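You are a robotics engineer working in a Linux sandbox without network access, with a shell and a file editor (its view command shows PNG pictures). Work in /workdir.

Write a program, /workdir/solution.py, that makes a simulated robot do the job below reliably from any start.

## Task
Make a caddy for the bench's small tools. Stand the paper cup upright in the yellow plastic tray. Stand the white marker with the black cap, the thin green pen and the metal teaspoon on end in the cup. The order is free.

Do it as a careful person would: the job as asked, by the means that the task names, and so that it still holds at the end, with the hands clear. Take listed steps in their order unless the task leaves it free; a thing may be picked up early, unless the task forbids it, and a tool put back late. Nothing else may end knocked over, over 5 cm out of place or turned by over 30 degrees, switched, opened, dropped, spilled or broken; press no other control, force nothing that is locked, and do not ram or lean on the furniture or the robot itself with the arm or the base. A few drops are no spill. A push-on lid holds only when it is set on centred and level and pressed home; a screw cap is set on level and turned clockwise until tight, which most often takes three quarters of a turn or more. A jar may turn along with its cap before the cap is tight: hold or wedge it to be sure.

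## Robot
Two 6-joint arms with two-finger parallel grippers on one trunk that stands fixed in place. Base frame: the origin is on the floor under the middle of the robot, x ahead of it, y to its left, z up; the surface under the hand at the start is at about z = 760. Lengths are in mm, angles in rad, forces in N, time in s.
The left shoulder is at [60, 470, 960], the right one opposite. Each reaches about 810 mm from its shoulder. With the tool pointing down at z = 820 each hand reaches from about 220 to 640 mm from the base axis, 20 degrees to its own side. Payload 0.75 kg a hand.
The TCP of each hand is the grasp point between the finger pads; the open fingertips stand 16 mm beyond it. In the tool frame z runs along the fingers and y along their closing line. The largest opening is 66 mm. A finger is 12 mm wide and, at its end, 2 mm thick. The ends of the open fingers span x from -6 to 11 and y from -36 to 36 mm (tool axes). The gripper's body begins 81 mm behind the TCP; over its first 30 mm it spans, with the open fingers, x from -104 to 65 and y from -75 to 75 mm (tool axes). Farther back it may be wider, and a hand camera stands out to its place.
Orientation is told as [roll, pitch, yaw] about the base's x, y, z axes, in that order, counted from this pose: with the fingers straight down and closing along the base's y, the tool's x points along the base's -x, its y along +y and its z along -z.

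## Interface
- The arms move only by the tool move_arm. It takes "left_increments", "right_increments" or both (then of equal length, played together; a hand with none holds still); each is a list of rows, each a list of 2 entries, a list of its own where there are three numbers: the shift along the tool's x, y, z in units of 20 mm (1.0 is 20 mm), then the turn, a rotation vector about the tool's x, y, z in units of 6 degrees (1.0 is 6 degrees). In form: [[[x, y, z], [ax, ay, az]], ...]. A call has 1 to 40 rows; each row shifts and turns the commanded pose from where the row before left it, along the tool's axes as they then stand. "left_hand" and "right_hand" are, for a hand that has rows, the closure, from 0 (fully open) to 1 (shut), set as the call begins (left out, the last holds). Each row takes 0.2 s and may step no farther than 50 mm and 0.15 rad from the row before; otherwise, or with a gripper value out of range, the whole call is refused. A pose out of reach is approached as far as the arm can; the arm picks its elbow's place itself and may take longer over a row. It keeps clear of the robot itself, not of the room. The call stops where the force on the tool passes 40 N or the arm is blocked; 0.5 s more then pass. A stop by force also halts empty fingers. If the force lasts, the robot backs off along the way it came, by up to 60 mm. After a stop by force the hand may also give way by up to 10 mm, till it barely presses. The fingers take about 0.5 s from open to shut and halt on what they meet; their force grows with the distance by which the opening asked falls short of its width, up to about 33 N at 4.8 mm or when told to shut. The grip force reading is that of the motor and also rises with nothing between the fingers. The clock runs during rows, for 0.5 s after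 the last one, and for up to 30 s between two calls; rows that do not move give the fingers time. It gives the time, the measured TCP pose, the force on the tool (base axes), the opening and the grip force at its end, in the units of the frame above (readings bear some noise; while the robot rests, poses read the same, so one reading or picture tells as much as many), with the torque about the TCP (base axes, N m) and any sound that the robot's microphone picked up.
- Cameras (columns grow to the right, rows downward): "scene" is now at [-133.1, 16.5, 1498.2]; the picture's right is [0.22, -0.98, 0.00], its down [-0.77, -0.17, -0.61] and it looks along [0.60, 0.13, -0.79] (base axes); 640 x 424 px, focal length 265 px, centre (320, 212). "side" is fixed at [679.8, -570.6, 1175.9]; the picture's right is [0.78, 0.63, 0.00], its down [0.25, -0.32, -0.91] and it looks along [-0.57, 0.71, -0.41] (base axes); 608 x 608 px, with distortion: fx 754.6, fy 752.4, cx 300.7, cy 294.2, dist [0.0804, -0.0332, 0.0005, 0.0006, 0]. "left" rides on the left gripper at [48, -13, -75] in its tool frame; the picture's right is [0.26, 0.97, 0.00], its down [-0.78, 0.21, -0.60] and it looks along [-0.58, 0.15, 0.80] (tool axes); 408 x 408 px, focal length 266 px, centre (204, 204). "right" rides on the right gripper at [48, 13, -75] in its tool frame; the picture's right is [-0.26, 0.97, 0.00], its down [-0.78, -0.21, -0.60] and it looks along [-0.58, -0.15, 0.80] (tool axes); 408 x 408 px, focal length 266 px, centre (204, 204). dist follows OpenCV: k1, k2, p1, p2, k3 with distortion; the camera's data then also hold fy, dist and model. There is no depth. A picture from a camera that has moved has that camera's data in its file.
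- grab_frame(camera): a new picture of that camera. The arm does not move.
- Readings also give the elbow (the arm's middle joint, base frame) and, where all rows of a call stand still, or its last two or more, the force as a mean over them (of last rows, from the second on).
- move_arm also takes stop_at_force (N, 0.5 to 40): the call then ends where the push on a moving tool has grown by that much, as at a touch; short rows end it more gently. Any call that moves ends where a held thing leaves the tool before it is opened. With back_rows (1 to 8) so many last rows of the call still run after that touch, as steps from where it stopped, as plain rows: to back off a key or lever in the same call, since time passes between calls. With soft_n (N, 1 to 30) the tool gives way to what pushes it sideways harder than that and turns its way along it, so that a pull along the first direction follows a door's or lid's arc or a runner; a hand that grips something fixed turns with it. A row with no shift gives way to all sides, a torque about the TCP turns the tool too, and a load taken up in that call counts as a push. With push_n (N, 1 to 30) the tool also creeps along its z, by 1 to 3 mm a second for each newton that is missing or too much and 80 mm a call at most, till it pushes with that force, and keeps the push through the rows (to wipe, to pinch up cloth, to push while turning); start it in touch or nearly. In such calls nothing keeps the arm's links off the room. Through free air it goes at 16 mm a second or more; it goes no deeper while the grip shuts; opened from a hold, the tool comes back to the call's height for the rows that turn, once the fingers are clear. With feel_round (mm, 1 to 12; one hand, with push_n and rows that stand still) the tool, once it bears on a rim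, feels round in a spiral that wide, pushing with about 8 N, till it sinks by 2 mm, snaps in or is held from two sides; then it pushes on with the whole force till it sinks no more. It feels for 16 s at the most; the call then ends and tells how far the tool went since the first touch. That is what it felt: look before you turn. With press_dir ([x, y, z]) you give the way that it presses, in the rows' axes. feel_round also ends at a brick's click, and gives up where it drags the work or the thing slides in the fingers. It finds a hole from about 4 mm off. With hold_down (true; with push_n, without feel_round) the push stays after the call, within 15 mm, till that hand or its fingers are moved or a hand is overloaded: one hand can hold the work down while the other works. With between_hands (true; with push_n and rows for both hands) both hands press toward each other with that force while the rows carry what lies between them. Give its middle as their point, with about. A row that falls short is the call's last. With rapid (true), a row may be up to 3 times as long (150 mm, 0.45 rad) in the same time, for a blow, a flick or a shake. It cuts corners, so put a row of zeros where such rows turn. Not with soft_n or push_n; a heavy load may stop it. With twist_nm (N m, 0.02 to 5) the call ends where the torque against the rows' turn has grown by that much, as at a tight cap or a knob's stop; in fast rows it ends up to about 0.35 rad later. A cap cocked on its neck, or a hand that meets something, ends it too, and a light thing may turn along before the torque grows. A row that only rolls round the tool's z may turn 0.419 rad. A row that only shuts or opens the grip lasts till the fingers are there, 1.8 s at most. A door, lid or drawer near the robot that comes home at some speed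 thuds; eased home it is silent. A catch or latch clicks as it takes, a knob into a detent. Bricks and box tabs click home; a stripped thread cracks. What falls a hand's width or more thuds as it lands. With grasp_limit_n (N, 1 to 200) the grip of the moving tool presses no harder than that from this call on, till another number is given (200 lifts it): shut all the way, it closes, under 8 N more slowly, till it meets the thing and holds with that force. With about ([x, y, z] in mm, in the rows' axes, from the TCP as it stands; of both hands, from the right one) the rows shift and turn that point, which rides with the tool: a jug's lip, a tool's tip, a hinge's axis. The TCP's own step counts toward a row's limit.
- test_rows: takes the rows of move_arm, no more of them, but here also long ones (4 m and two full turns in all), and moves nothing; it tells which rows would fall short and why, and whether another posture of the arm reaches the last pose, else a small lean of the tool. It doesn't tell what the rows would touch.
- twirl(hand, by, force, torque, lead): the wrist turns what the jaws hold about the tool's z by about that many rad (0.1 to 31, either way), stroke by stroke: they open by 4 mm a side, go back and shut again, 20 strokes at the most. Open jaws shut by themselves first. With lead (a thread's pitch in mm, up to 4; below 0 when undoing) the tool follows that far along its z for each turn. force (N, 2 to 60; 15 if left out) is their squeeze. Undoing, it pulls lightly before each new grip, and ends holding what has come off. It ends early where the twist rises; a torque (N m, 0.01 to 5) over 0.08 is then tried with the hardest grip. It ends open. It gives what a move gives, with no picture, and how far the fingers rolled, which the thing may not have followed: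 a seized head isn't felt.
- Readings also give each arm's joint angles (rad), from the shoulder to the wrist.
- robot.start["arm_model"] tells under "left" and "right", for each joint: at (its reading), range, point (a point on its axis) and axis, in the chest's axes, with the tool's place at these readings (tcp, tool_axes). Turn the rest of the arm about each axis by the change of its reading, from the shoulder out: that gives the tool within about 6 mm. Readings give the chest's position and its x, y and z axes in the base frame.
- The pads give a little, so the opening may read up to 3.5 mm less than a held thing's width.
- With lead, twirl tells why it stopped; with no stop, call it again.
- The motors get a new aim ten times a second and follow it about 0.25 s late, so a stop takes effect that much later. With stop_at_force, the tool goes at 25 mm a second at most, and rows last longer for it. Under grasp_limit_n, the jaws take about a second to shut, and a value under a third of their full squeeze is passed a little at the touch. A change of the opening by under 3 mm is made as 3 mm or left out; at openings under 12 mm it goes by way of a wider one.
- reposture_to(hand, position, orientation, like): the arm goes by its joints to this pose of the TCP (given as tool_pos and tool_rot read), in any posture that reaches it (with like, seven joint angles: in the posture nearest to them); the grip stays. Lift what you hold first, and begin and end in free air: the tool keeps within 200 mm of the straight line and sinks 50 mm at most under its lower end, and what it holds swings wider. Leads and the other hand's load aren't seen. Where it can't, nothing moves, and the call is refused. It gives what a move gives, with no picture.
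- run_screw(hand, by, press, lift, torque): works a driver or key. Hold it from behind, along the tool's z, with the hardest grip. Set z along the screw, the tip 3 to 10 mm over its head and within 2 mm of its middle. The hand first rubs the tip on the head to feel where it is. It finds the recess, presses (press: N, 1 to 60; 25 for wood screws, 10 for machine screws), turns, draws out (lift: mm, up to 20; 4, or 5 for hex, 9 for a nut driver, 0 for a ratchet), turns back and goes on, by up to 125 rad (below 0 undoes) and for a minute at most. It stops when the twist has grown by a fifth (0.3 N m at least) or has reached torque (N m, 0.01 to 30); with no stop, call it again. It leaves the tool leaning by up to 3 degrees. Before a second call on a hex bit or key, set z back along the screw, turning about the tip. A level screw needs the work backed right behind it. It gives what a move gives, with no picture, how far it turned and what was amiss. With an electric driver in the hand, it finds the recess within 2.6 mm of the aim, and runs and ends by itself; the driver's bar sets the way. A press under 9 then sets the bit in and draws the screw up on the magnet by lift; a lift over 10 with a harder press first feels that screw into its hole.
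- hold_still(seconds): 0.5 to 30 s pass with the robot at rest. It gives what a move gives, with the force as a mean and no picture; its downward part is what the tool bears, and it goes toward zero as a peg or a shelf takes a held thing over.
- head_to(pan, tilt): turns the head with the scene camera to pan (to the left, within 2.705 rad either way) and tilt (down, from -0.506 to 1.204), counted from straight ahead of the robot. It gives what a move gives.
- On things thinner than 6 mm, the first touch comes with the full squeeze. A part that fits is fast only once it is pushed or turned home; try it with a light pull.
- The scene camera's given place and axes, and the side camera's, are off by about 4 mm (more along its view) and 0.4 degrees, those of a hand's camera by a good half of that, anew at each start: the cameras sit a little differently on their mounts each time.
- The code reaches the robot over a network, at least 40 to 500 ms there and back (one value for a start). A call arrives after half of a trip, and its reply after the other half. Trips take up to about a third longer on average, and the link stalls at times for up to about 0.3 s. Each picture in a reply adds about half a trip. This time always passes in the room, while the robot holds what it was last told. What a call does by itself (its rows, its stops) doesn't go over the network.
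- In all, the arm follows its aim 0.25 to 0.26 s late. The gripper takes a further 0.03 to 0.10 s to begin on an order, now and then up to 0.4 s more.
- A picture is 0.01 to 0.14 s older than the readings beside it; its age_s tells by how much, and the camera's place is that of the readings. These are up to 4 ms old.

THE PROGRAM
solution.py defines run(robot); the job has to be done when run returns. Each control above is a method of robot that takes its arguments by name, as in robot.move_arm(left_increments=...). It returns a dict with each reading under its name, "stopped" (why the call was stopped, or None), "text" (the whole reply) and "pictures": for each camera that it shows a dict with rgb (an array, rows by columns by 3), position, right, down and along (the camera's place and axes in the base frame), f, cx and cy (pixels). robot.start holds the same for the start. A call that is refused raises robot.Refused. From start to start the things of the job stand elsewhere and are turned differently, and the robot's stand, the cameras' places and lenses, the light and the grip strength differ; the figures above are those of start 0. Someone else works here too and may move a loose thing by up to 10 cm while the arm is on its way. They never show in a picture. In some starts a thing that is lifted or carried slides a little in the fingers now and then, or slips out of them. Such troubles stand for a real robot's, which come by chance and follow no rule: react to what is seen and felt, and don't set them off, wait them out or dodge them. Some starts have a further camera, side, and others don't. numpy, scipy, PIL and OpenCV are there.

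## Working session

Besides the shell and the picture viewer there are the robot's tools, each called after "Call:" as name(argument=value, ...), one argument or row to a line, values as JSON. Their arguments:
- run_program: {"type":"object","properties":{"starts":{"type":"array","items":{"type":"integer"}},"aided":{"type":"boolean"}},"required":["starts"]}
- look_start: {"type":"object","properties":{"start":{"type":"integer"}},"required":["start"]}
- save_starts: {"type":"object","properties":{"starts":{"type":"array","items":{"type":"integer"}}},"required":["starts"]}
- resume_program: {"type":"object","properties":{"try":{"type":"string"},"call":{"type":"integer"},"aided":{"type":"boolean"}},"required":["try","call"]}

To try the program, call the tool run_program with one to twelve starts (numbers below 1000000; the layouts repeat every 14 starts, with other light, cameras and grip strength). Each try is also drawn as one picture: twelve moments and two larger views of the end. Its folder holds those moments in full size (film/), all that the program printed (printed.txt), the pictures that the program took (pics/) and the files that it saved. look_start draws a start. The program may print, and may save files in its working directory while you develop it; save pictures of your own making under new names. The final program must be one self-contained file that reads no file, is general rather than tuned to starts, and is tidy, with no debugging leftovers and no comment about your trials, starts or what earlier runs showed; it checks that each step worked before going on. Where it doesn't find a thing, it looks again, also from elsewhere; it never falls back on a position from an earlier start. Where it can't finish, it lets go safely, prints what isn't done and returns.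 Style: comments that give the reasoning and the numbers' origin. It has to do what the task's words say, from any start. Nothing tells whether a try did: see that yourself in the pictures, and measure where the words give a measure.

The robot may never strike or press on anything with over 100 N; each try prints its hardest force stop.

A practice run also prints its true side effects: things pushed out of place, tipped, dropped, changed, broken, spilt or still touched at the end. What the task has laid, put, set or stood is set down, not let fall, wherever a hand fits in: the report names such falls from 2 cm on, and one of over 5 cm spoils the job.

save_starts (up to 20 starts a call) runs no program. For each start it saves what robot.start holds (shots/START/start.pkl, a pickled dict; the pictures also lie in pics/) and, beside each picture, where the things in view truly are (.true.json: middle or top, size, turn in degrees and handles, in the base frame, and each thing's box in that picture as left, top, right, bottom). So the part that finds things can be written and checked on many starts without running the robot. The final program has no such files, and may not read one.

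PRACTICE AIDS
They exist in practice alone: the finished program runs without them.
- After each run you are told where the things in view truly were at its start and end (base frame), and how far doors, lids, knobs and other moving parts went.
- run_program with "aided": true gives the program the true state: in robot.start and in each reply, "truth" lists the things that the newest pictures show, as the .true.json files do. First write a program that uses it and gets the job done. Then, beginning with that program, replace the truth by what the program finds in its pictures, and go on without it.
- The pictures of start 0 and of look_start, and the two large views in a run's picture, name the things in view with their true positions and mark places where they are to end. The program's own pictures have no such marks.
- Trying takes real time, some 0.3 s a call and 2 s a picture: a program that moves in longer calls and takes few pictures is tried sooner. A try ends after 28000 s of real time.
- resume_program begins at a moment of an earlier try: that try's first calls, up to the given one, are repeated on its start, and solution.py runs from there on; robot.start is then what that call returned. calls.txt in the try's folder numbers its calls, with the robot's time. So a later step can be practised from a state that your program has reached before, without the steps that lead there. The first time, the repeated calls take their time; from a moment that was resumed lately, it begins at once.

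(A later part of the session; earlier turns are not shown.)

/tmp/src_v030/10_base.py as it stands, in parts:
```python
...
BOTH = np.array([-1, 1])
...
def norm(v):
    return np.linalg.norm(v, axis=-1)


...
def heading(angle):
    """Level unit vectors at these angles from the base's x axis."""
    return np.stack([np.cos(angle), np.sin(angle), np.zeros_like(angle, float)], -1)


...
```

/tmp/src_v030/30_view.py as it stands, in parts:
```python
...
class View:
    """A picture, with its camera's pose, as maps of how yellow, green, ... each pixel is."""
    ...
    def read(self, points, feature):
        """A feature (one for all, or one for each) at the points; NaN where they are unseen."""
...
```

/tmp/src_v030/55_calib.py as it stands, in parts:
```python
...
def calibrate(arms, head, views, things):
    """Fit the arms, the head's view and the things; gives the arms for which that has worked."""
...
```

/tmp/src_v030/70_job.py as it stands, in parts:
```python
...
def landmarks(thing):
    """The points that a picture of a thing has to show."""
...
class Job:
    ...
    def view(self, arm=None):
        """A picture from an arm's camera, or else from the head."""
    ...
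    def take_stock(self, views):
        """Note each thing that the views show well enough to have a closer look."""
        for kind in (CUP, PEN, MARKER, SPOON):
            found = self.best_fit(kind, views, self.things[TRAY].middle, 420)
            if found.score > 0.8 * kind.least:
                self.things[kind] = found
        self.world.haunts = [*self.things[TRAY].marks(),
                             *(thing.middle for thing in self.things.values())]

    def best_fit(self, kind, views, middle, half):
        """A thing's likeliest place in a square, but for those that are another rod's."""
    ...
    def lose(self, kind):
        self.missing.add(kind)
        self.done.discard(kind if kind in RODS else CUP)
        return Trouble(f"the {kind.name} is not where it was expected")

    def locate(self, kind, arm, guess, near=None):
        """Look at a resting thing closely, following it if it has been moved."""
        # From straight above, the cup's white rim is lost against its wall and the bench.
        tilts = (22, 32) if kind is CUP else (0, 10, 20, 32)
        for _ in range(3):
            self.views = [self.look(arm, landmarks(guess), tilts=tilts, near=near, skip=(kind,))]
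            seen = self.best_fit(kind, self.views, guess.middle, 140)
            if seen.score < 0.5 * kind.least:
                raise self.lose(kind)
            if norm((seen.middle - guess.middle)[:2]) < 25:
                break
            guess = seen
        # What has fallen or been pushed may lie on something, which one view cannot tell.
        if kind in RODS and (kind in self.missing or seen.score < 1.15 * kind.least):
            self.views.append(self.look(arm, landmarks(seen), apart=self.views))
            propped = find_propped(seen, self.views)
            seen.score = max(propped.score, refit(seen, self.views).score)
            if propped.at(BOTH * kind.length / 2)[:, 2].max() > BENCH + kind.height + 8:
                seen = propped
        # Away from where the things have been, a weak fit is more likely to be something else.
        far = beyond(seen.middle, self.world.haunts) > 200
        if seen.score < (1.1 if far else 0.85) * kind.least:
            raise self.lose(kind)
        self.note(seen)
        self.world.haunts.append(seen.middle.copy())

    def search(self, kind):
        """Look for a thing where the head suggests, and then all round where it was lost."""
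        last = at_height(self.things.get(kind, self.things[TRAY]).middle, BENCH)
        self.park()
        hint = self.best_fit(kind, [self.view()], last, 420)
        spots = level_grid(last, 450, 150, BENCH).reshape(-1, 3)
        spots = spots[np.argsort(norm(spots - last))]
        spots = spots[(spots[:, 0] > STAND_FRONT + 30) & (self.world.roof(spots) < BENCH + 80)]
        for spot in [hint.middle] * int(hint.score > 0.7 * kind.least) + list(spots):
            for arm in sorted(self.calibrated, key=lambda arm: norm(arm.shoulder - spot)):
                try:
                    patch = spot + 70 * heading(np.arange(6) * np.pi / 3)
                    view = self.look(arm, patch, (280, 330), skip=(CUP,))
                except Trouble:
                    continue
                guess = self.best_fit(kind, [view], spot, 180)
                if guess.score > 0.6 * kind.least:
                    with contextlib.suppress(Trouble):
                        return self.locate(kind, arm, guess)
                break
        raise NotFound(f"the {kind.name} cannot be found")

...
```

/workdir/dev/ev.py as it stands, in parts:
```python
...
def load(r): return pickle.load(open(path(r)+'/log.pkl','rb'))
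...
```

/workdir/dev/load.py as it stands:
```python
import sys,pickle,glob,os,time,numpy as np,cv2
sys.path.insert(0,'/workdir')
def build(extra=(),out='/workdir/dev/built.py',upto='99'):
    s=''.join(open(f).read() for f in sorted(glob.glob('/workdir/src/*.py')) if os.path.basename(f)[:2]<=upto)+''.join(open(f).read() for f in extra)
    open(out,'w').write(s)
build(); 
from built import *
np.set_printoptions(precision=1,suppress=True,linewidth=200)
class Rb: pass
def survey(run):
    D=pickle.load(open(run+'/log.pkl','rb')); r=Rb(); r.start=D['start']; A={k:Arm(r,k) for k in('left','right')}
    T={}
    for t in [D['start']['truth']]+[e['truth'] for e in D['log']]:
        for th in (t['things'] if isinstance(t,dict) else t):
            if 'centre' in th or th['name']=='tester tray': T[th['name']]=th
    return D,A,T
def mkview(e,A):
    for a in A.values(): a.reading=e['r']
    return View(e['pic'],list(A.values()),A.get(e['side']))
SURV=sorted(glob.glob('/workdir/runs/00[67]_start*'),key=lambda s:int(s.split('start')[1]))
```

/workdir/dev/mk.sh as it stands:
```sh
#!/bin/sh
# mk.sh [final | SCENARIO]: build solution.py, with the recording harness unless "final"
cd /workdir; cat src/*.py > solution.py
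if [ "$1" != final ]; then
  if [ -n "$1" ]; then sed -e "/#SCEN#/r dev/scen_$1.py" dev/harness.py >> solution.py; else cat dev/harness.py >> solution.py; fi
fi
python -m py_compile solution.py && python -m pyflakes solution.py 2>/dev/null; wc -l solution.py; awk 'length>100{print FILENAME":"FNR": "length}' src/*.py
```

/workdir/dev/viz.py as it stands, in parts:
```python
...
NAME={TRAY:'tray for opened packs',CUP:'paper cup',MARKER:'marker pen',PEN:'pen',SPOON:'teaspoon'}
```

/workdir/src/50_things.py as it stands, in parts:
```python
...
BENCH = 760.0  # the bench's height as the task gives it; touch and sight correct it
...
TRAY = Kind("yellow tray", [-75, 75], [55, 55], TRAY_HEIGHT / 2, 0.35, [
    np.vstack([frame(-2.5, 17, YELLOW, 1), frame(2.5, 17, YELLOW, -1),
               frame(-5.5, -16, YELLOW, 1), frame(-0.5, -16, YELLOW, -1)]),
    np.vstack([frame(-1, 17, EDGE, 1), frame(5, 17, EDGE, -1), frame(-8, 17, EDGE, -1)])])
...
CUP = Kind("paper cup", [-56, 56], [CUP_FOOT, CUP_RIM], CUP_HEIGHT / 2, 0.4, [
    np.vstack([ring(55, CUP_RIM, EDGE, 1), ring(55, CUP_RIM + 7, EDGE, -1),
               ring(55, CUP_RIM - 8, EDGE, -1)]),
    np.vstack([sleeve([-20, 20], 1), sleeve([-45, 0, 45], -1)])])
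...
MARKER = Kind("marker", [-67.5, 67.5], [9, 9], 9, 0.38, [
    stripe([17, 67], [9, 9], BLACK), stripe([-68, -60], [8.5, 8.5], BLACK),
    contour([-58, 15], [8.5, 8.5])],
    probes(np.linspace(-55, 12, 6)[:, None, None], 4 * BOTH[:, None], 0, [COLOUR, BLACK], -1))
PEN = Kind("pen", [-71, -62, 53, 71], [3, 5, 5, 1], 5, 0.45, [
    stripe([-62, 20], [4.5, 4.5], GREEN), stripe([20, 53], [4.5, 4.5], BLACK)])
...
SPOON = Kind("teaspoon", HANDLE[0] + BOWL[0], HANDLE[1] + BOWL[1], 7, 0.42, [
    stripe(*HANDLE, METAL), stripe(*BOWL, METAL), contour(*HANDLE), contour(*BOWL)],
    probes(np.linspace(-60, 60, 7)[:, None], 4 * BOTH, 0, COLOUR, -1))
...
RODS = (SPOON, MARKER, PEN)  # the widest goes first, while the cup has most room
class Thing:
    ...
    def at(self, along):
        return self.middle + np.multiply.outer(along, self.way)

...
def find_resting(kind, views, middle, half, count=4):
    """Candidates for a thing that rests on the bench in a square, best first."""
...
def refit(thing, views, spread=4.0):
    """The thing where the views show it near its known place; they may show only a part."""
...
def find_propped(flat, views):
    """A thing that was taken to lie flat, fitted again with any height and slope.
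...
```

View /workdir/v/a.png

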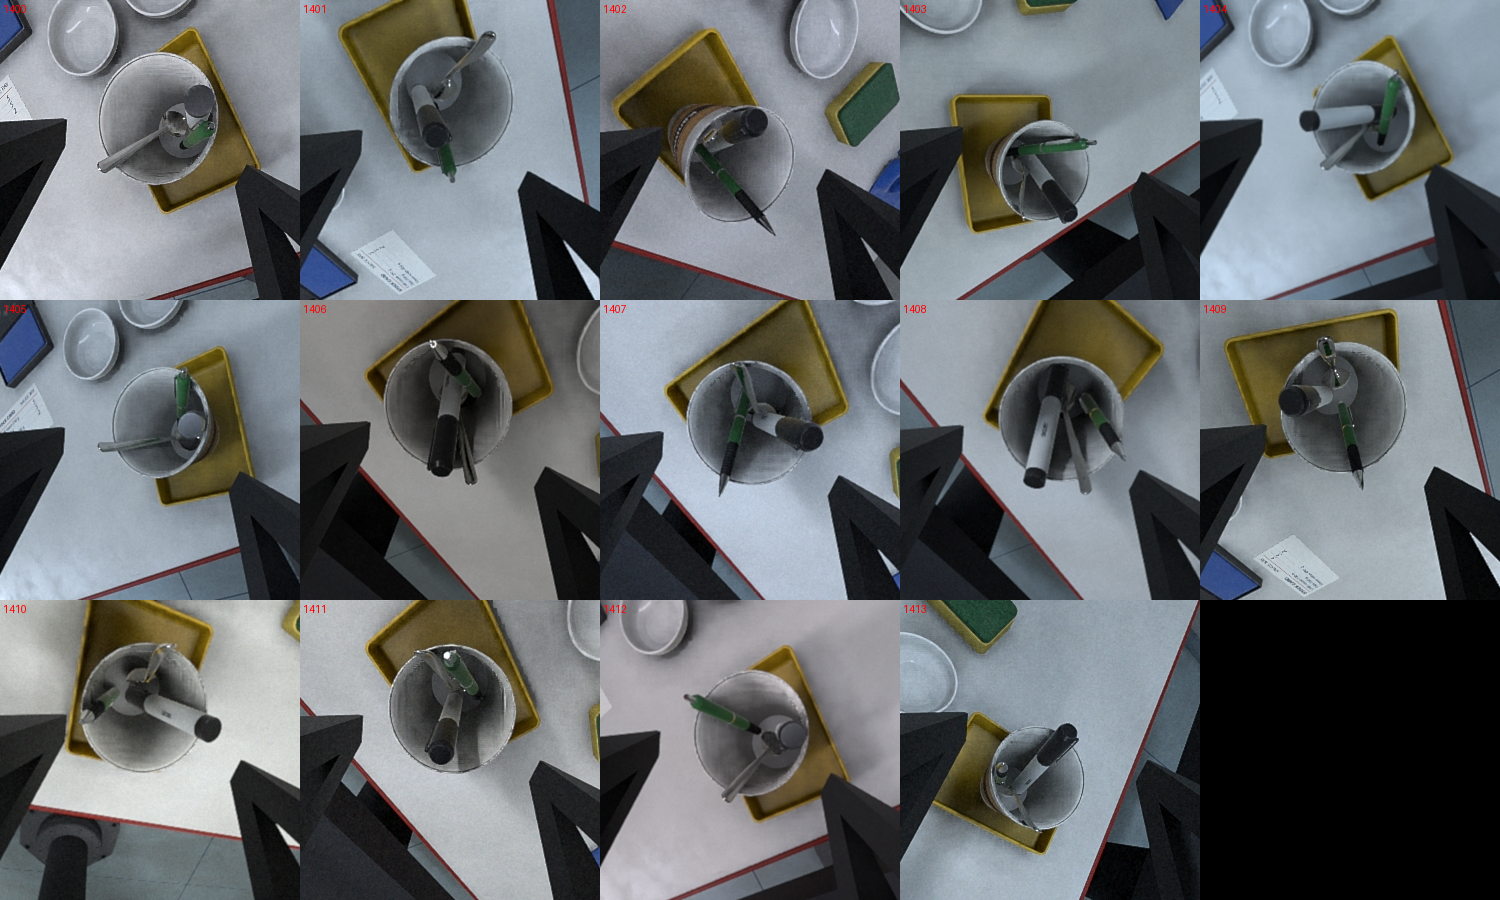

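```bash
cd /workdir; cat runs/031_start1408/printed.txt; ls runs/031_start1408/pics/*.png | xargs -n1 basename | tr '\n' ' '; sed -n 30,135p runs/031_start1408/calls.txt | cut -c1-110 | awk 'NR%1==0' | head -110
```

```text
the paper cup is not where it was expected
the paper cup is not where it was expected
000_left.png 000_right.png 000_scene.png 000_side.png 007_scene.png 010_left.png 012_left.png 015_left.png 017_left.png 020_left.png 024_left.png 027_left.png 029_left.png 034_right.png 036_right.png 039_right.png 041_right.png 044_right.png 046_right.png 049_right.png 051_right.png 057_left.png 059_left.png 062_left.png 064_left.png 068_scene.png 070_left.png 072_left.png 075_left.png 077_left.png 079_left.png 082_left.png 084_left.png 086_left.png 089_left.png 091_left.png 093_left.png 095_left.png 098_left.png 100_left.png 102_left.png 105_left.png 107_left.png 109_left.png 111_left.png 113_left.png 116_left.png 118_left.png 122_scene.png 124_right.png 126_right.png 130_left.png 132_left.png 136_left.png 141_left.png 148_scene.png 155_left.png 158_left.png 160_left.png 162_left.png 165_left.png 168_left.png 182_scene.png 187_scene.png 197_left.png 200_left.png 202_left.png 204_left.png 208_left.png 214_left.png 228_scene.png 232_scene.png 241_left.png 246_left.png 248_left.png 250_left.png 253_left.png 260_left.png 273_scene.png 277_scene.png 285_left.png 287_left.png 290_left.png 30 78.8 s move_arm
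31 79.1 s grab_frame
32 87.1 s move_arm
33 87.4 s grab_frame
34 89.8 s move_arm
35 90.2 s grab_frame
36 94.3 s move_arm
37 94.6 s grab_frame
38 97.9 s move_arm
39 98.2 s grab_frame
40 125.1 s move_arm
41 126.6 s move_arm
42 133.4 s move_arm
43 133.8 s grab_frame
44 139.2 s move_arm
45 139.5 s grab_frame
46 143.6 s move_arm
47 144.1 s grab_frame
48 145.6 s move_arm
49 145.9 s grab_frame
50 147.4 s move_arm
51 153.4 s move_arm
52 153.8 s grab_frame
53 158.4 s move_arm
54 158.7 s grab_frame
55 161.0 s move_arm
56 161.3 s grab_frame
57 163.9 s move_arm
58 164.2 s grab_frame
59 167.5 s move_arm
60 167.8 s grab_frame
61 170.2 s move_arm
62 170.5 s grab_frame
63 173.3 s move_arm
64 173.6 s grab_frame
65 178.8 s move_arm
66 179.1 s grab_frame
67 181.3 s move_arm
68 181.6 s grab_frame
69 183.9 s move_arm
70 184.2 s grab_frame
71 188.4 s move_arm
72 188.7 s grab_frame
73 190.4 s move_arm
74 190.7 s grab_frame
75 192.6 s move_arm
76 192.9 s grab_frame
77 194.4 s move_arm
78 194.8 s grab_frame
79 198.1 s move_arm
80 198.5 s grab_frame
81 201.9 s move_arm
82 202.2 s grab_frame
83 205.7 s move_arm
84 205.9 s grab_frame
85 208.5 s move_arm
86 208.7 s grab_frame
87 211.1 s move_arm
88 211.3 s grab_frame
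89 213.5 s move_arm
90 213.8 s grab_frame
91 216.3 s move_arm
92 216.6 s grab_frame
93 220.4 s move_arm
94 220.6 s grab_frame
95 225.2 s move_arm
96 225.6 s grab_frame
97 227.1 s move_arm
98 232.2 s move_arm
99 232.6 s grab_frame
100 239.0 s move_arm
101 239.4 s grab_frame
102 241.9 s move_arm
103 242.2 s grab_frame
104 250.2 s move_arm
105 257.2 s move_arm
106 257.5 s grab_frame
107 260.1 s move_arm
108 260.4 s grab_frame
109 263.0 s move_arm
110 264.6 s move_arm
111 264.8 s grab_frame
112 266.7 s move_arm
113 267.9 s move_arm
114 269.1 s move_arm
115 270.3 s move_arm
116 270.6 s grab_frame
117 272.8 s move_arm
118 274.0 s move_arm
119 277.6 s move_arm
120 280.6 s move_arm
121 288.8 s move_arm
122 289.1 s grab_frame
123 291.3 s move_arm
124 292.9 s move_arm
125 294.6 s move_arm
126 296.9 s move_arm
127 299.0 s move_arm
128 300.9 s move_arm
129 301.2 s grab_frame
130 305.5 s move_arm
131 305.8 s grab_frame
132 309.6 s move_arm
133 309.9 s grab_frame
134 313.1 s move_arm
135 313.4 s grab_frame
```

View /workdir/runs/031_start1408/film.png

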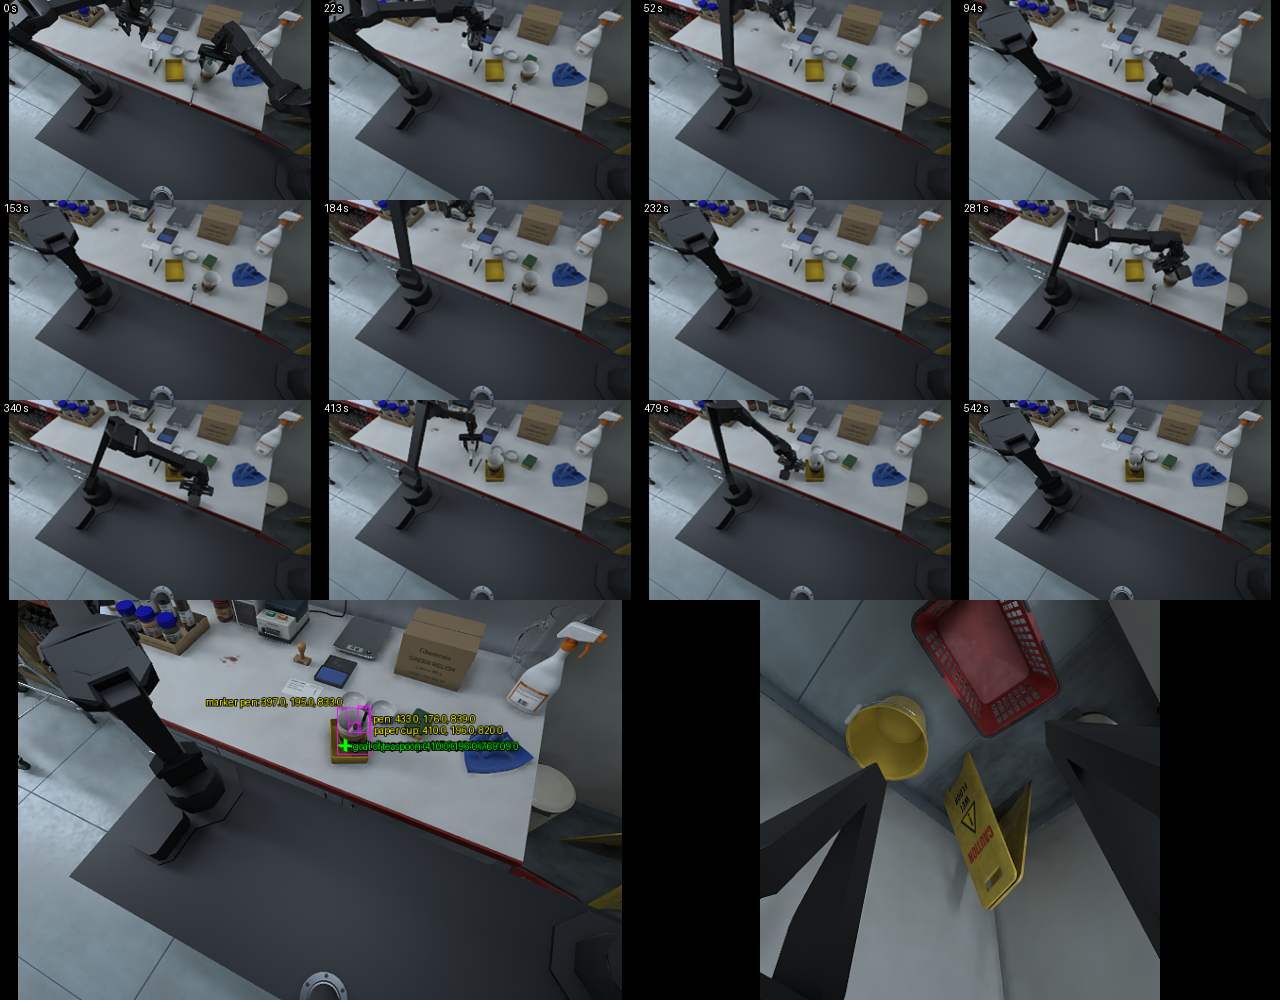

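```bash
cd /workdir; cat > dev/picsheet.py <<'EOF'
import sys,glob,numpy as np
from PIL import Image,ImageDraw
r=glob.glob('/workdir/runs/'+sys.argv[1])[0]; lo,hi=int(sys.argv[2]),int(sys.argv[3]); ims=[]; W=int(sys.argv[4]) if len(sys.argv)>4 else 250
for p in sorted(glob.glob(r+'/pics/*.png')):
    n=p.split('/')[-1]
    if lo<=int(n[:3])<=hi:
        im=Image.open(p).convert('RGB').resize((W,W)); ImageDraw.Draw(im).text((3,3),n[:-4],fill='red'); ims.append(im)
C=1500//W; S=Image.new('RGB',(C*W,W*((len(ims)+C-1)//C)))
for i,im in enumerate(ims): S.paste(im,(W*(i%C),W*(i//C)))
S.save('/workdir/v/a.png')
EOF
python dev/picsheet.py 031_start1408 57 141
```

```text
(no output)
```

View /workdir/v/a.png

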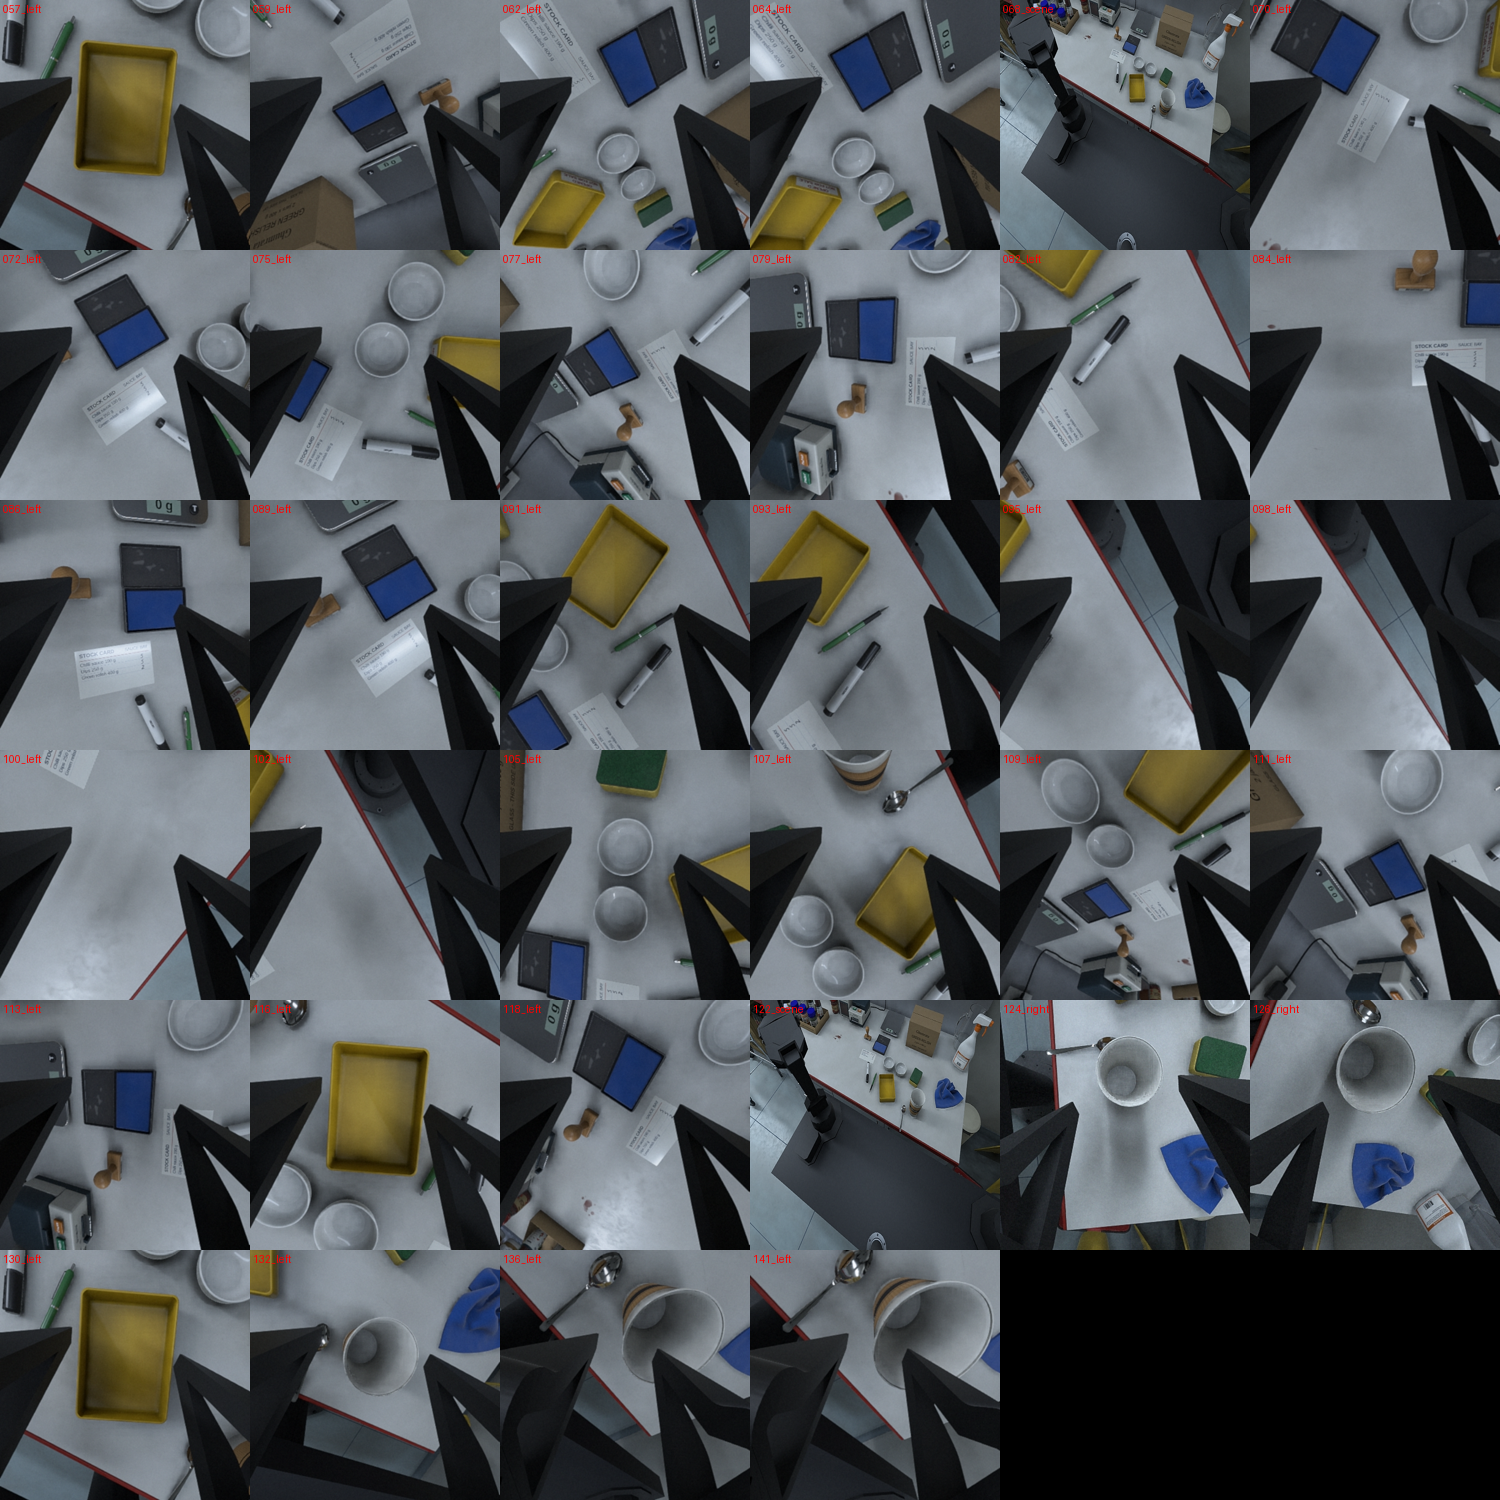

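```bash
cd /workdir; sh dev/mk.sh
```

```text
1969 solution.py
```

Call:
run_program(
  starts=[1408],
  aided=true,
)

```text
start 1408: the program ran to its end; ended at 490 s after 229 calls; force stops 0; side effects: none; picture: runs/032_start1408/film.png
truly, at the start (base frame, mm): paper cup middle [445.0, 16.0, 816.0], turned -92.0 degrees; tester tray top [415.0, 204.0, 764.0], turned 116.0 degrees; marker pen middle [455.0, 382.0, 769.0], turned -158.0 degrees; paper cup top [445.0, 16.0, 765.0], turned -92.0 degrees; pen middle [414.0, 316.0, 765.0], turned -177.0 degrees; teaspoon middle [310.0, 46.0, 767.0], turned 8.0 degrees; tray for opened packs middle [415.0, 204.0, 777.0], turned 116.0 degrees; sponge middle [570.0, 30.0, 776.0]; tasting dish middle [570.0, 150.0, 775.0], turned -90.0 degrees; microfibre cloth middle [579.0, -199.0, 773.0], its own corners [[589.0, -130.0, 763.0], [658.0, -226.0, 774.0], [585.0, -313.0, 778.0], [465.0, -152.0, 763.0]], 56% lying open; tasting dish middle [570.0, 250.0, 775.0], turned -90.0 degrees; stock card middle [570.0, 440.0, 760.0], turned -87.0 degrees
truly, at the end (base frame, mm): paper cup middle [420.0, 208.0, 820.0], turned 12.0 degrees; tester tray top [415.0, 204.0, 764.0], turned 116.0 degrees; marker pen middle [402.0, 206.0, 835.0], turned 44.0 degrees; paper cup top [420.0, 208.0, 769.0], turned 12.0 degrees; pen middle [445.0, 200.0, 839.0], turned -22.0 degrees; teaspoon middle [412.0, 188.0, 835.0], turned 85.0 degrees
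truly, parts that move: relish carton front flap turns from 0 (shut) to 150 (open) degrees: -0 at the start, -0 to -0 on the way, -0 at the end; clear key slides from 0 (shut) to 3 (open) mm: -0 at the start, -0 to -0 on the way, -0 at the end; print key slides from 0 (shut) to 3 (open) mm: -0 at the start, -0 to -0 on the way, -0 at the end; spray bottle trigger turns from 0 (shut) to 20 (open) degrees: -0 at the start, -0 to -0 on the way, -0 at the end; right stock cupboard door turns from 0 (shut) to 108 (open) degrees: 0 at the start, 0 to 0 on the way, 0 at the end; left stock cupboard door turns from 0 (shut) to 108 (open) degrees: 0 at the start, 0 to 0 on the way, 0 at the end
stopped in row 8 (left hand): the held thing left the tool
cpu 36
```

```bash
cd /workdir/dev; python ev.py 032_1408 0 130 | cut -c1-330 | head -60
```

```text
  >> take_stock  yellow (420,195,778) e(5,-9,0) t0 s0.42;
  << take_stock  paper  (452,4,816) e(7,-12,0) t90 s0.61; pen (423,306,765) e(9,-10,0) t0 s0.74; marker (469,375,769) e(14,-7,0) t0 s0.39; teaspo (320,37,767) e(10,-9,0) t0 s0.63; 
  >> take_stock  yellow (424,202,778) e(9,-2,0) t0 s0.42; paper  (451,13,816) e(6,-3,0) t90 s0.61; pen (425,314,765) e(11,-2,0) t0 s0.74; marker (469,380,769) e(14,-2,0) t0 s0.39; teaspo (317,45,767) e(7,-1,0) t0 s0.63;
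  << take_stock  paper  (450,13,816) e(5,-3,0) t90 s0.57; pen (425,314,765) e(11,-2,0) t0 s0.83; marker (468,380,769) e(13,-2,0) t0 s0.51; teaspo (317,46,767) e(7,0,0) t0 s0.53; 
  >> move_cup 
  << plan paper cup cost 6.6 left op 36.0
  << locate yellow tray left yellow (425,202,778) e(10,-2,0) t0 s0.50; 
  << locate paper cup left paper  (452,11,816) e(7,-5,0) t90 s0.66; 
  << plan paper cup cost 3.5 left op 36.0
47 l t139 (430,72,917) op 35.9 F0.1 
59 l t156 (433,68,866) op 3.6 F10.1 paper ->(446,11,819) y-93 t3 
60 l t158 (431,67,911) op 3.6 F10.2 paper ->(445,12,864) y-93 t2 
61 l t165 (384,184,922) op 3.6 F10.2 paper ->(420,205,869) y12 t3 
63 l t168 (384,186,881) op 3.6 F10.7 paper ->(420,207,827) y12 t3 
64 l t170 (383,186,876) op 3.6 F10.1 paper ->(418,207,822) y12 t3 
65 l t171 (382,186,873) op 19.8 F0.0 paper ->(420,210,820) y12 t0 
  << let_go left paper  (425,203,820) e(5,-7,0) t90 s0.66; 
68 l t177 (399,201,988) op 65.9 F0.1 
  >> judge_cup  paper  (425,203,820) e(5,-7,0) t90 s0.00;
  << judge_cup  yellow (426,203,778) e(11,-1,0) t0 s0.41; paper  (428,207,820) e(8,-3,0) t90 s0.48; 
  >> stand_rod teaspoon
  << plan teaspoon cost 11.6 left op 34.96103896103896
  << locate teaspoon left teaspo (318,44,767) e(8,-2,0) t0 s0.65; 
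  << plan teaspoon cost 12.4 left op 34.96103896103896
77 l t195 (259,49,834) op 35.9 F0.0 
90 l t212 (261,52,777) op 8.6 F19.9 teaspo->(310,46,767) y7 t2 
91 l t215 (259,50,833) op 0.0 F16.3 teaspo->(301,49,767) y7 t13 ['stopped in row 8 (left hand): the held thing left the tool; the commanded pose is now the measured one']
   TROUBLE pick_rod teaspoon stopped in row 8 (left hand): the held thing left the tool
   TROUBLE stand_rod teaspoon stopped in row 8 (left hand): the held thing left the tool
92 l t217 (259,50,833) op 35.0 F0.0 
  << let_go left teaspo (317,44,820) e(16,-5,53) t0 s0.65; 
  >> stand_rod teaspoon
97 l t235 (313,58,973) op 65.9 F0.1 
  << locate teaspoon left teaspo (306,48,767) e(5,-1,0) t0 s0.49; 
  << plan teaspoon cost 14.4 left op 34.96103896103896
  << locate teaspoon left teaspo (310,50,767) e(9,1,0) t0 s0.48; 
  << plan teaspoon cost 15.5 left op 34.96103896103896
108 l t256 (257,54,838) op 35.0 F0.0 
123 l t275 (260,53,777) op 8.2 F19.9 teaspo->(301,47,767) y6 t14 
124 l t277 (260,50,842) op 8.2 F20.4 teaspo->(302,45,832) y6 t15 
126 l t284 (419,208,1075) op 8.2 F19.9 teaspo->(404,200,1005) y58 t76 
127 l t285 (421,207,1073) op 8.2 F20.0 teaspo->(405,199,1002) y61 t76 
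128 l t286 (420,205,1069) op 8.2 F20.1 teaspo->(403,198,998) y63 t76 
129 l t287 (418,205,1075) op 8.2 F20.0 teaspo->(403,198,1005) y59 t76 
130 l t289 (420,205,1069) op 8.2 F19.9 teaspo->(404,198,999) y61 t76 
```

```bash
cd /workdir/dev; cat viz.py; cat ../runs/031_start1408/pics/007_scene.json; cat > rpu.py <<'EOF'
"""replay the survey of an unaided try from its saved pictures"""
from viz import *
import json, ev as EVM
from PIL import Image
def pic(p):
    d=json.load(open(p[:-4]+'.json')); d['rgb']=np.asarray(Image.open(p).convert('RGB')); return d
def setup(run,start):
    rb=Rb(); rb.start=start; job=Job(rb)
    for a in job.arms: a.read_joints=lambda a=a:a.parked
    P=sorted(glob.glob(run+'/pics/*.png'))[4:]
    return job,P
def mkview(job,p):
    cam=p[:-4].split('_')[-1]; return View(pic(p),job.arms,{a.side:a for a in job.arms}.get(cam))
def show(job): print('  ',*[f'{k.name[:6]} {t.middle[:2].round()} {t.score:.2f};' for k,t in job.things.items()])
if __name__=='__main__':
    job,P=setup('/workdir/runs/031_start1408',EVM.load('032_1408')['start'])
    head=mkview(job,P[0]); pan=job.robot.start['head pan, tilt'][0]
    job.things[TRAY]=find_resting(TRAY,[head],550*heading(pan),480)[0]; job.take_stock([head]); show(job)
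    print([(t.middle[:2].round(),round(t.score,2)) for t in find_resting(CUP,[head],job.things[TRAY].middle,420,6)])
    V=[mkview(job,p) for p in P[1:17]]
    print([a.side for a in calibrate(job.arms,head,V,list(job.things.values()))]); show(job)
    print([(t.middle[:2].round(),round(t.score,2)) for t in find_resting(CUP,V,job.things[TRAY].middle,420,6)])
    job.take_stock(V); show(job)
    for p in P[17:45]:
        v=mkview(job,p); print(p[-14:],[(t.middle[:2].round(),round(t.score,2)) for t in find_resting(CUP,[v],job.things[TRAY].middle,420,3)])
EOF
OMP_NUM_THREADS=1 python rpu.py
```

```text
from load import *
def draw(im,v,th,scale=1,col=None):
    px,d=v.project(th.kind.probe_points(v,th.middle,th.way))
    for p,w,dd in zip(px,th.kind.weights.sum(1),d):
        if dd>20: cv2.circle(im,(int((p[0]+.5)*scale),int((p[1]+.5)*scale)),1,col or ((255,0,0) if w>0 else (0,80,255)),-1)
def crop(v,th,size=270,span=110):
    px,d=v.project(th.middle); s=size/2/(span*v.focal/d)
    M=np.array([[s,0,size/2-s*px[0]],[0,s,size/2-s*px[1]]])
    im=np.clip(cv2.warpAffine(v.rgb*np.where(v.free,1,0.6)[...,None].astype(np.float32),M,(size,size),flags=cv2.INTER_CUBIC)*1.3,0,255).astype(np.uint8)
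    P,dd=v.project(th.kind.probe_points(v,th.middle,th.way))
    for p,w in zip(P*s+M[:,2],th.kind.weights.sum(1)):
        if abs(p).max()<2000: cv2.circle(im,(int(p[0]+.5),int(p[1]+.5)),1,(255,0,0) if w>0 else (0,80,255),-1)
    return im
def bestview(V,th):
    return min(V,key=lambda v:norm(v.place-th.middle)+2000*np.isnan(v.read(th.kind.probe_points(v,th.middle,th.way),GREY)).mean())
def sheet(ims,n,path='/workdir/v/a.png'):
    ims=list(ims)
    while len(ims)%n: ims.append(ims[0]*0)
    cv2.imwrite(path,np.vstack([np.hstack(ims[i:i+n]) for i in range(0,len(ims),n)])[...,::-1])
def label(im,t): cv2.putText(im,t,(3,14),0,0.45,(0,0,0),3); cv2.putText(im,t,(3,14),0,0.45,(255,255,0),1); return im
NAME={TRAY:'tray for opened packs',CUP:'paper cup',MARKER:'marker pen',PEN:'pen',SPOON:'teaspoon'}
{"position": [-147.8, 27.4, 1486.6], "right": [0.4194, -0.9078, 0.0], "down": [-0.7993, -0.3693, -0.4741], "along": [0.4304, 0.1988, -0.8805], "f": 313.1, "cx": 320.0, "cy": 212.0, "age_s": 0.026}   yellow [420. 195.] 0.42; paper  [452.   4.] 0.61; pen [423. 306.] 0.74; marker [469. 375.] 0.39; teaspo [320.  37.] 0.63;
[(array([452.,   4.]), np.float64(0.61)), (array([811., 129.]), np.float64(0.2)), (array([ 433., -158.]), np.float64(0.07)), (array([690., 112.]), np.float64(0.06)), (array([ 505., -159.]), np.float64(0.06)), (array([373.,  -7.]), np.float64(0.06))]
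['left', 'right']
   yellow [421. 202.] 0.42; paper  [449.  13.] 0.61; pen [422. 313.] 0.74; marker [466. 380.] 0.39; teaspo [314.  46.] 0.63;
[(array([585., 414.]), np.float64(0.34)), (array([385., -13.]), np.float64(0.25)), (array([546., 407.]), np.float64(0.24)), (array([ 656., -196.]), np.float64(0.21)), (array([ 559., -189.]), np.float64(0.21)), (array([236., 382.]), np.float64(0.16))]
   yellow [421. 202.] 0.42; paper  [585. 414.] 0.34; pen [422. 313.] 0.86; marker [466. 380.] 0.55; teaspo [314.  46.] 0.48;
s/057_left.png [(array([419., 209.]), np.float64(0.25)), (array([428., 191.]), np.float64(0.24)), (array([383., 171.]), np.float64(0.18))]
s/059_left.png [(array([635., 390.]), np.float64(0.31)), (array([613., 394.]), np.float64(0.24)), (array([595., 374.]), np.float64(0.24))]
s/062_left.png [(array([661., 385.]), np.float64(0.4)), (array([661., 402.]), np.float64(0.36)), (array([483., 289.]), np.float64(0.36))]
s/064_left.png [(array([670., 384.]), np.float64(0.34)), (array([670., 397.]), np.float64(0.31)), (array([492., 283.]), np.float64(0.27))]
/068_scene.png [(array([386., -22.]), np.float64(0.64)), (array([244., -10.]), np.float64(0.1)), (array([497.,  28.]), np.float64(0.09))]
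s/070_left.png [(array([665., 392.]), np.float64(0.36)), (array([642., 394.]), np.float64(0.28)), (array([620., 374.]), np.float64(0.23))]
s/072_left.png [(array([674., 404.]), np.float64(0.32)), (array([672., 386.]), np.float64(0.32)), (array([588., 379.]), np.float64(0.21))]
s/075_left.png [(array([560., 184.]), np.float64(0.21)), (array([602., 255.]), np.float64(0.2)), (array([532., 300.]), np.float64(0.16))]
s/077_left.png [(array([632., 359.]), np.float64(0.31)), (array([611., 362.]), np.float64(0.27)), (array([711., 540.]), np.float64(0.24))]
s/079_left.png [(array([767., 622.]), np.float64(0.29)), (array([745., 566.]), np.float64(0.23)), (array([730., 553.]), np.float64(0.23))]
s/082_left.png [(array([376., 392.]), np.float64(0.21)), (array([458., 313.]), np.float64(0.2)), (array([579., 437.]), np.float64(0.16))]
s/084_left.png [(array([640., 514.]), np.float64(0.2)), (array([658., 436.]), np.float64(0.19)), (array([619., 437.]), np.float64(0.16))]
s/086_left.png [(array([690., 423.]), np.float64(0.33)), (array([687., 404.]), np.float64(0.25)), (array([794., 417.]), np.float64(0.2))]
s/089_left.png [(array([682., 415.]), np.float64(0.32)), (array([679., 398.]), np.float64(0.3)), (array([661., 414.]), np.float64(0.27))]
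s/091_left.png [(array([372., 281.]), np.float64(0.25)), (array([524., 322.]), np.float64(0.21)), (array([563., 317.]), np.float64(0.2))]
s/093_left.png [(array([415., 244.]), np.float64(0.26)), (array([365., 234.]), np.float64(0.19)), (array([285., 247.]), np.float64(0.16))]
s/095_left.png [(array([260., 357.]), np.float64(0.24)), (array([262., 444.]), np.float64(0.22)), (array([243., 346.]), np.float64(0.21))]
s/098_left.png [(array([250., 370.]), np.float64(0.19)), (array([219., 355.]), np.float64(0.19)), (array([335., 512.]), np.float64(0.16))]
s/100_left.png [(array([292., 617.]), np.float64(0.16)), (array([374., 619.]), np.float64(0.14)), (array([291., 495.]), np.float64(0.1))]
s/102_left.png [(array([230., 410.]), np.float64(0.22)), (array([231., 426.]), np.float64(0.21)), (array([230., 342.]), np.float64(0.21))]
s/105_left.png [(array([630., 295.]), np.float64(0.35)), (array([550., 292.]), np.float64(0.21)), (array([578., 223.]), np.float64(0.21))]
s/107_left.png [(array([515., 205.]), np.float64(0.24)), (array([357., 117.]), np.float64(0.23)), (array([514., 136.]), np.float64(0.2))]
s/109_left.png [(array([615., 279.]), np.float64(0.28)), (array([761., 434.]), np.float64(0.24)), (array([732., 527.]), np.float64(0.21))]
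s/111_left.png [(array([649., 322.]), np.float64(0.3)), (array([722., 525.]), np.float64(0.25)), (array([749., 333.]), np.float64(0.18))]
s/113_left.png [(array([658., 341.]), np.float64(0.36)), (array([658., 360.]), np.float64(0.34)), (array([637., 359.]), np.float64(0.23))]
s/116_left.png [(array([426., 196.]), np.float64(0.26)), (array([419., 213.]), np.float64(0.24)), (array([449., 202.]), np.float64(0.21))]
s/118_left.png [(array([669., 331.]), np.float64(0.31)), (array([647., 348.]), np.float64(0.29)), (array([669., 347.]), np.float64(0.29))]
/122_scene.png [(array([386., -22.]), np.float64(0.63)), (array([497.,  28.]), np.float64(0.09)), (array([246., -11.]), np.float64(0.08))]
```

```bash
cd /workdir/dev; python - <<'EOF'
import ev, glob, numpy as np
from viz import *
S={k.name:[] for k in NAME}; low=[]; P={k.name:[] for k in NAME}
for f in sorted(glob.glob('/workdir/runs/02[2-9]_*')+glob.glob('/workdir/runs/032_*')):
    try: D=ev.load(f)
    except Exception: continue
    last=None; k=0
    for e in D['ev']:
        if e['type']=='move_arm': last=e
        if e['type']=='out' and e['tag'].startswith('locate'):
            name=e['tag'][7:].rsplit(' ',1)[0]; S[name].append(e['state']['things'][name][2])
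            if name=='yellow tray': low.append(last['r'][e['tag'].split()[-1]+'_tool_pos'][2])
        if e['type']=='out' and e['tag'].startswith('take_stock'):
            k+=1
            if k==2:
                for n,(m,w,s) in e['state']['things'].items(): P[n].append(s)
np.set_printoptions(precision=2)
for k in NAME: print(k.name,k.least,len(S[k.name]),np.sort(S[k.name])[:8],'pooled',np.sort(P[k.name])[:8])
print(np.sort(low)[:10])
EOF
```

```text
yellow tray 0.35 39 [0.45 0.47 0.48 0.48 0.48 0.48 0.49 0.49] pooled [0.21 0.21 0.24 0.25 0.27 0.28 0.28 0.28]
paper cup 0.4 43 [0.59 0.59 0.59 0.6  0.6  0.61 0.61 0.62] pooled [0.33 0.46 0.48 0.49 0.55 0.55 0.56 0.57]
marker 0.38 51 [0.62 0.62 0.63 0.63 0.63 0.63 0.63 0.65] pooled [0.31 0.33 0.35 0.37 0.38 0.42 0.43 0.45]
pen 0.45 58 [0.81 0.82 0.84 0.85 0.88 0.89 0.89 0.91] pooled [0.78 0.79 0.79 0.8  0.81 0.81 0.81 0.82]
teaspoon 0.42 78 [0.36 0.37 0.38 0.4  0.48 0.49 0.49 0.5 ] pooled [0.4  0.43 0.45 0.47 0.47 0.49 0.49 0.49]
[883.8 886.1 886.5 887.  888.  888.4 888.6 889.5 889.5 889.8]
```

```bash
cd /workdir; python - <<'EOF'
p='src/70_job.py'; s=open(p).read()
s=s.replace('''        """Note each thing that the views show well enough to have a closer look."""
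        for kind in (CUP, PEN, MARKER, SPOON):
            found = self.best_fit(kind, views, self.things[TRAY].middle, 420)
            if found.score > 0.8 * kind.least:
''','''        """Note each thing that the views show well enough to have a closer look.

        One that is moved between the views fits badly everywhere; then what is known stands.
        """
        for kind in (CUP, PEN, MARKER, SPOON):
            found = self.best_fit(kind, views, self.things[TRAY].middle, 420)
            if found.score > 0.8 * max(kind.least, self.things.get(kind, found).score):
''')
a=s.index("        # From straight above, the cup's white rim"); b=s.index("        # Away from where the things have been")
s=s[:a]+'''        # From straight above, the cup's white rim is lost against its wall and the bench. Over
        # the tray the fingers stay higher than the cup, which may have been moved there unseen.
        how = {CUP: {"tilts": (22, 32)}, TRAY: {"distances": (240, 280)}}.get(kind, {})
        look = functools.partial(self.look, arm, skip=(kind,), **how)
        for _ in range(3):
            self.views = [look(landmarks(guess), near=near)]
            seen = self.best_fit(kind, self.views, guess.middle, 140)
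            if seen.score < 0.5 * kind.least:
                raise self.lose(kind)
            if norm((seen.middle - guess.middle)[:2]) < 25:
                break
            guess = seen
        # One view cannot tell heights: a weak fit may be other things' edges on the bench, or a
        # rod that has fallen or been pushed onto something.
        if kind in self.missing or seen.score < 1.15 * kind.least:
            self.views.append(look(landmarks(seen), apart=self.views))
            seen.score = refit(seen, self.views).score
            if kind in RODS:
                propped = find_propped(seen, self.views)
                seen.score = max(seen.score, propped.score)
                if propped.at(BOTH * kind.length / 2)[:, 2].max() > BENCH + kind.height + 8:
                    seen = propped
'''+s[b:]
s=s.replace('''        hint = self.best_fit(kind, [self.view()], last, 420)
''','''        hint = self.best_fit(kind, [self.view()], (last + self.things[TRAY].middle) / 2, 450)
''')
open(p,'w').write(s)
EOF
sh dev/mk.sh; cd dev; python - <<'EOF'
from rpu import *
job,P=setup('/workdir/runs/031_start1408',EVM.load('032_1408')['start'])
head=mkview(job,P[0]); pan=job.robot.start['head pan, tilt'][0]
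job.things[TRAY]=find_resting(TRAY,[head],550*heading(pan),480)[0]; job.take_stock([head]); show(job)
V=[mkview(job,p) for p in P[1:17]]
calibrate(job.arms,head,V,list(job.things.values())); job.take_stock(V); show(job)
N={int(p.split('/')[-1][:3]):mkview(job,p) for p in P[17:47]}
for a in (62,70,86,113):
    t=find_resting(CUP,[N[a]],np.array([660,390,760.]),140,3)[0]
    print(a,round(t.score,2),[(b,int(norm((N[a].place-N[b].place)[:2])),round(refit(t,[N[a],N[b]]).score,2)) for b in (59,62,70,72,77,79,86,89,111,113,118) if norm((N[a].place-N[b].place)[:2])>90])
t=find_resting(CUP,[N[126]],np.array([386,-22,760.]),140,3)[0]; print(t.score,refit(t,[N[124],N[126]]).score)
EOF
```

```text
1977 solution.py
   yellow [420. 195.] 0.42; paper  [452.   4.] 0.61; pen [423. 306.] 0.74; marker [469. 375.] 0.39; teaspo [320.  37.] 0.63;
   yellow [421. 202.] 0.42; paper  [449.  13.] 0.61; pen [422. 313.] 0.86; marker [466. 380.] 0.55; teaspo [314.  46.] 0.63;
62 0.4 [(77, 141, np.float64(0.31)), (111, 170, np.float64(0.29)), (113, 117, np.float64(0.24)), (118, 148, np.float64(0.23))]
70 0.36 [(77, 123, np.float64(0.28)), (86, 100, np.float64(0.2)), (111, 146, np.float64(0.27)), (113, 91, np.float64(0.22)), (118, 122, np.float64(0.25))]
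86 0.33 [(59, 165, np.float64(0.32)), (70, 100, np.float64(0.29)), (77, 224, np.float64(0.3)), (79, 160, np.float64(0.29)), (111, 238, np.float64(0.29)), (113, 178, np.float64(0.28)), (118, 196, np.float64(0.32))]
113 0.36 [(59, 111, np.float64(0.26)), (62, 117, np.float64(0.25)), (70, 91, np.float64(0.26)), (72, 125, np.float64(0.23)), (86, 178, np.float64(0.28)), (89, 158, np.float64(0.22))]
0.7771284574532606 0.6626673105669127
```

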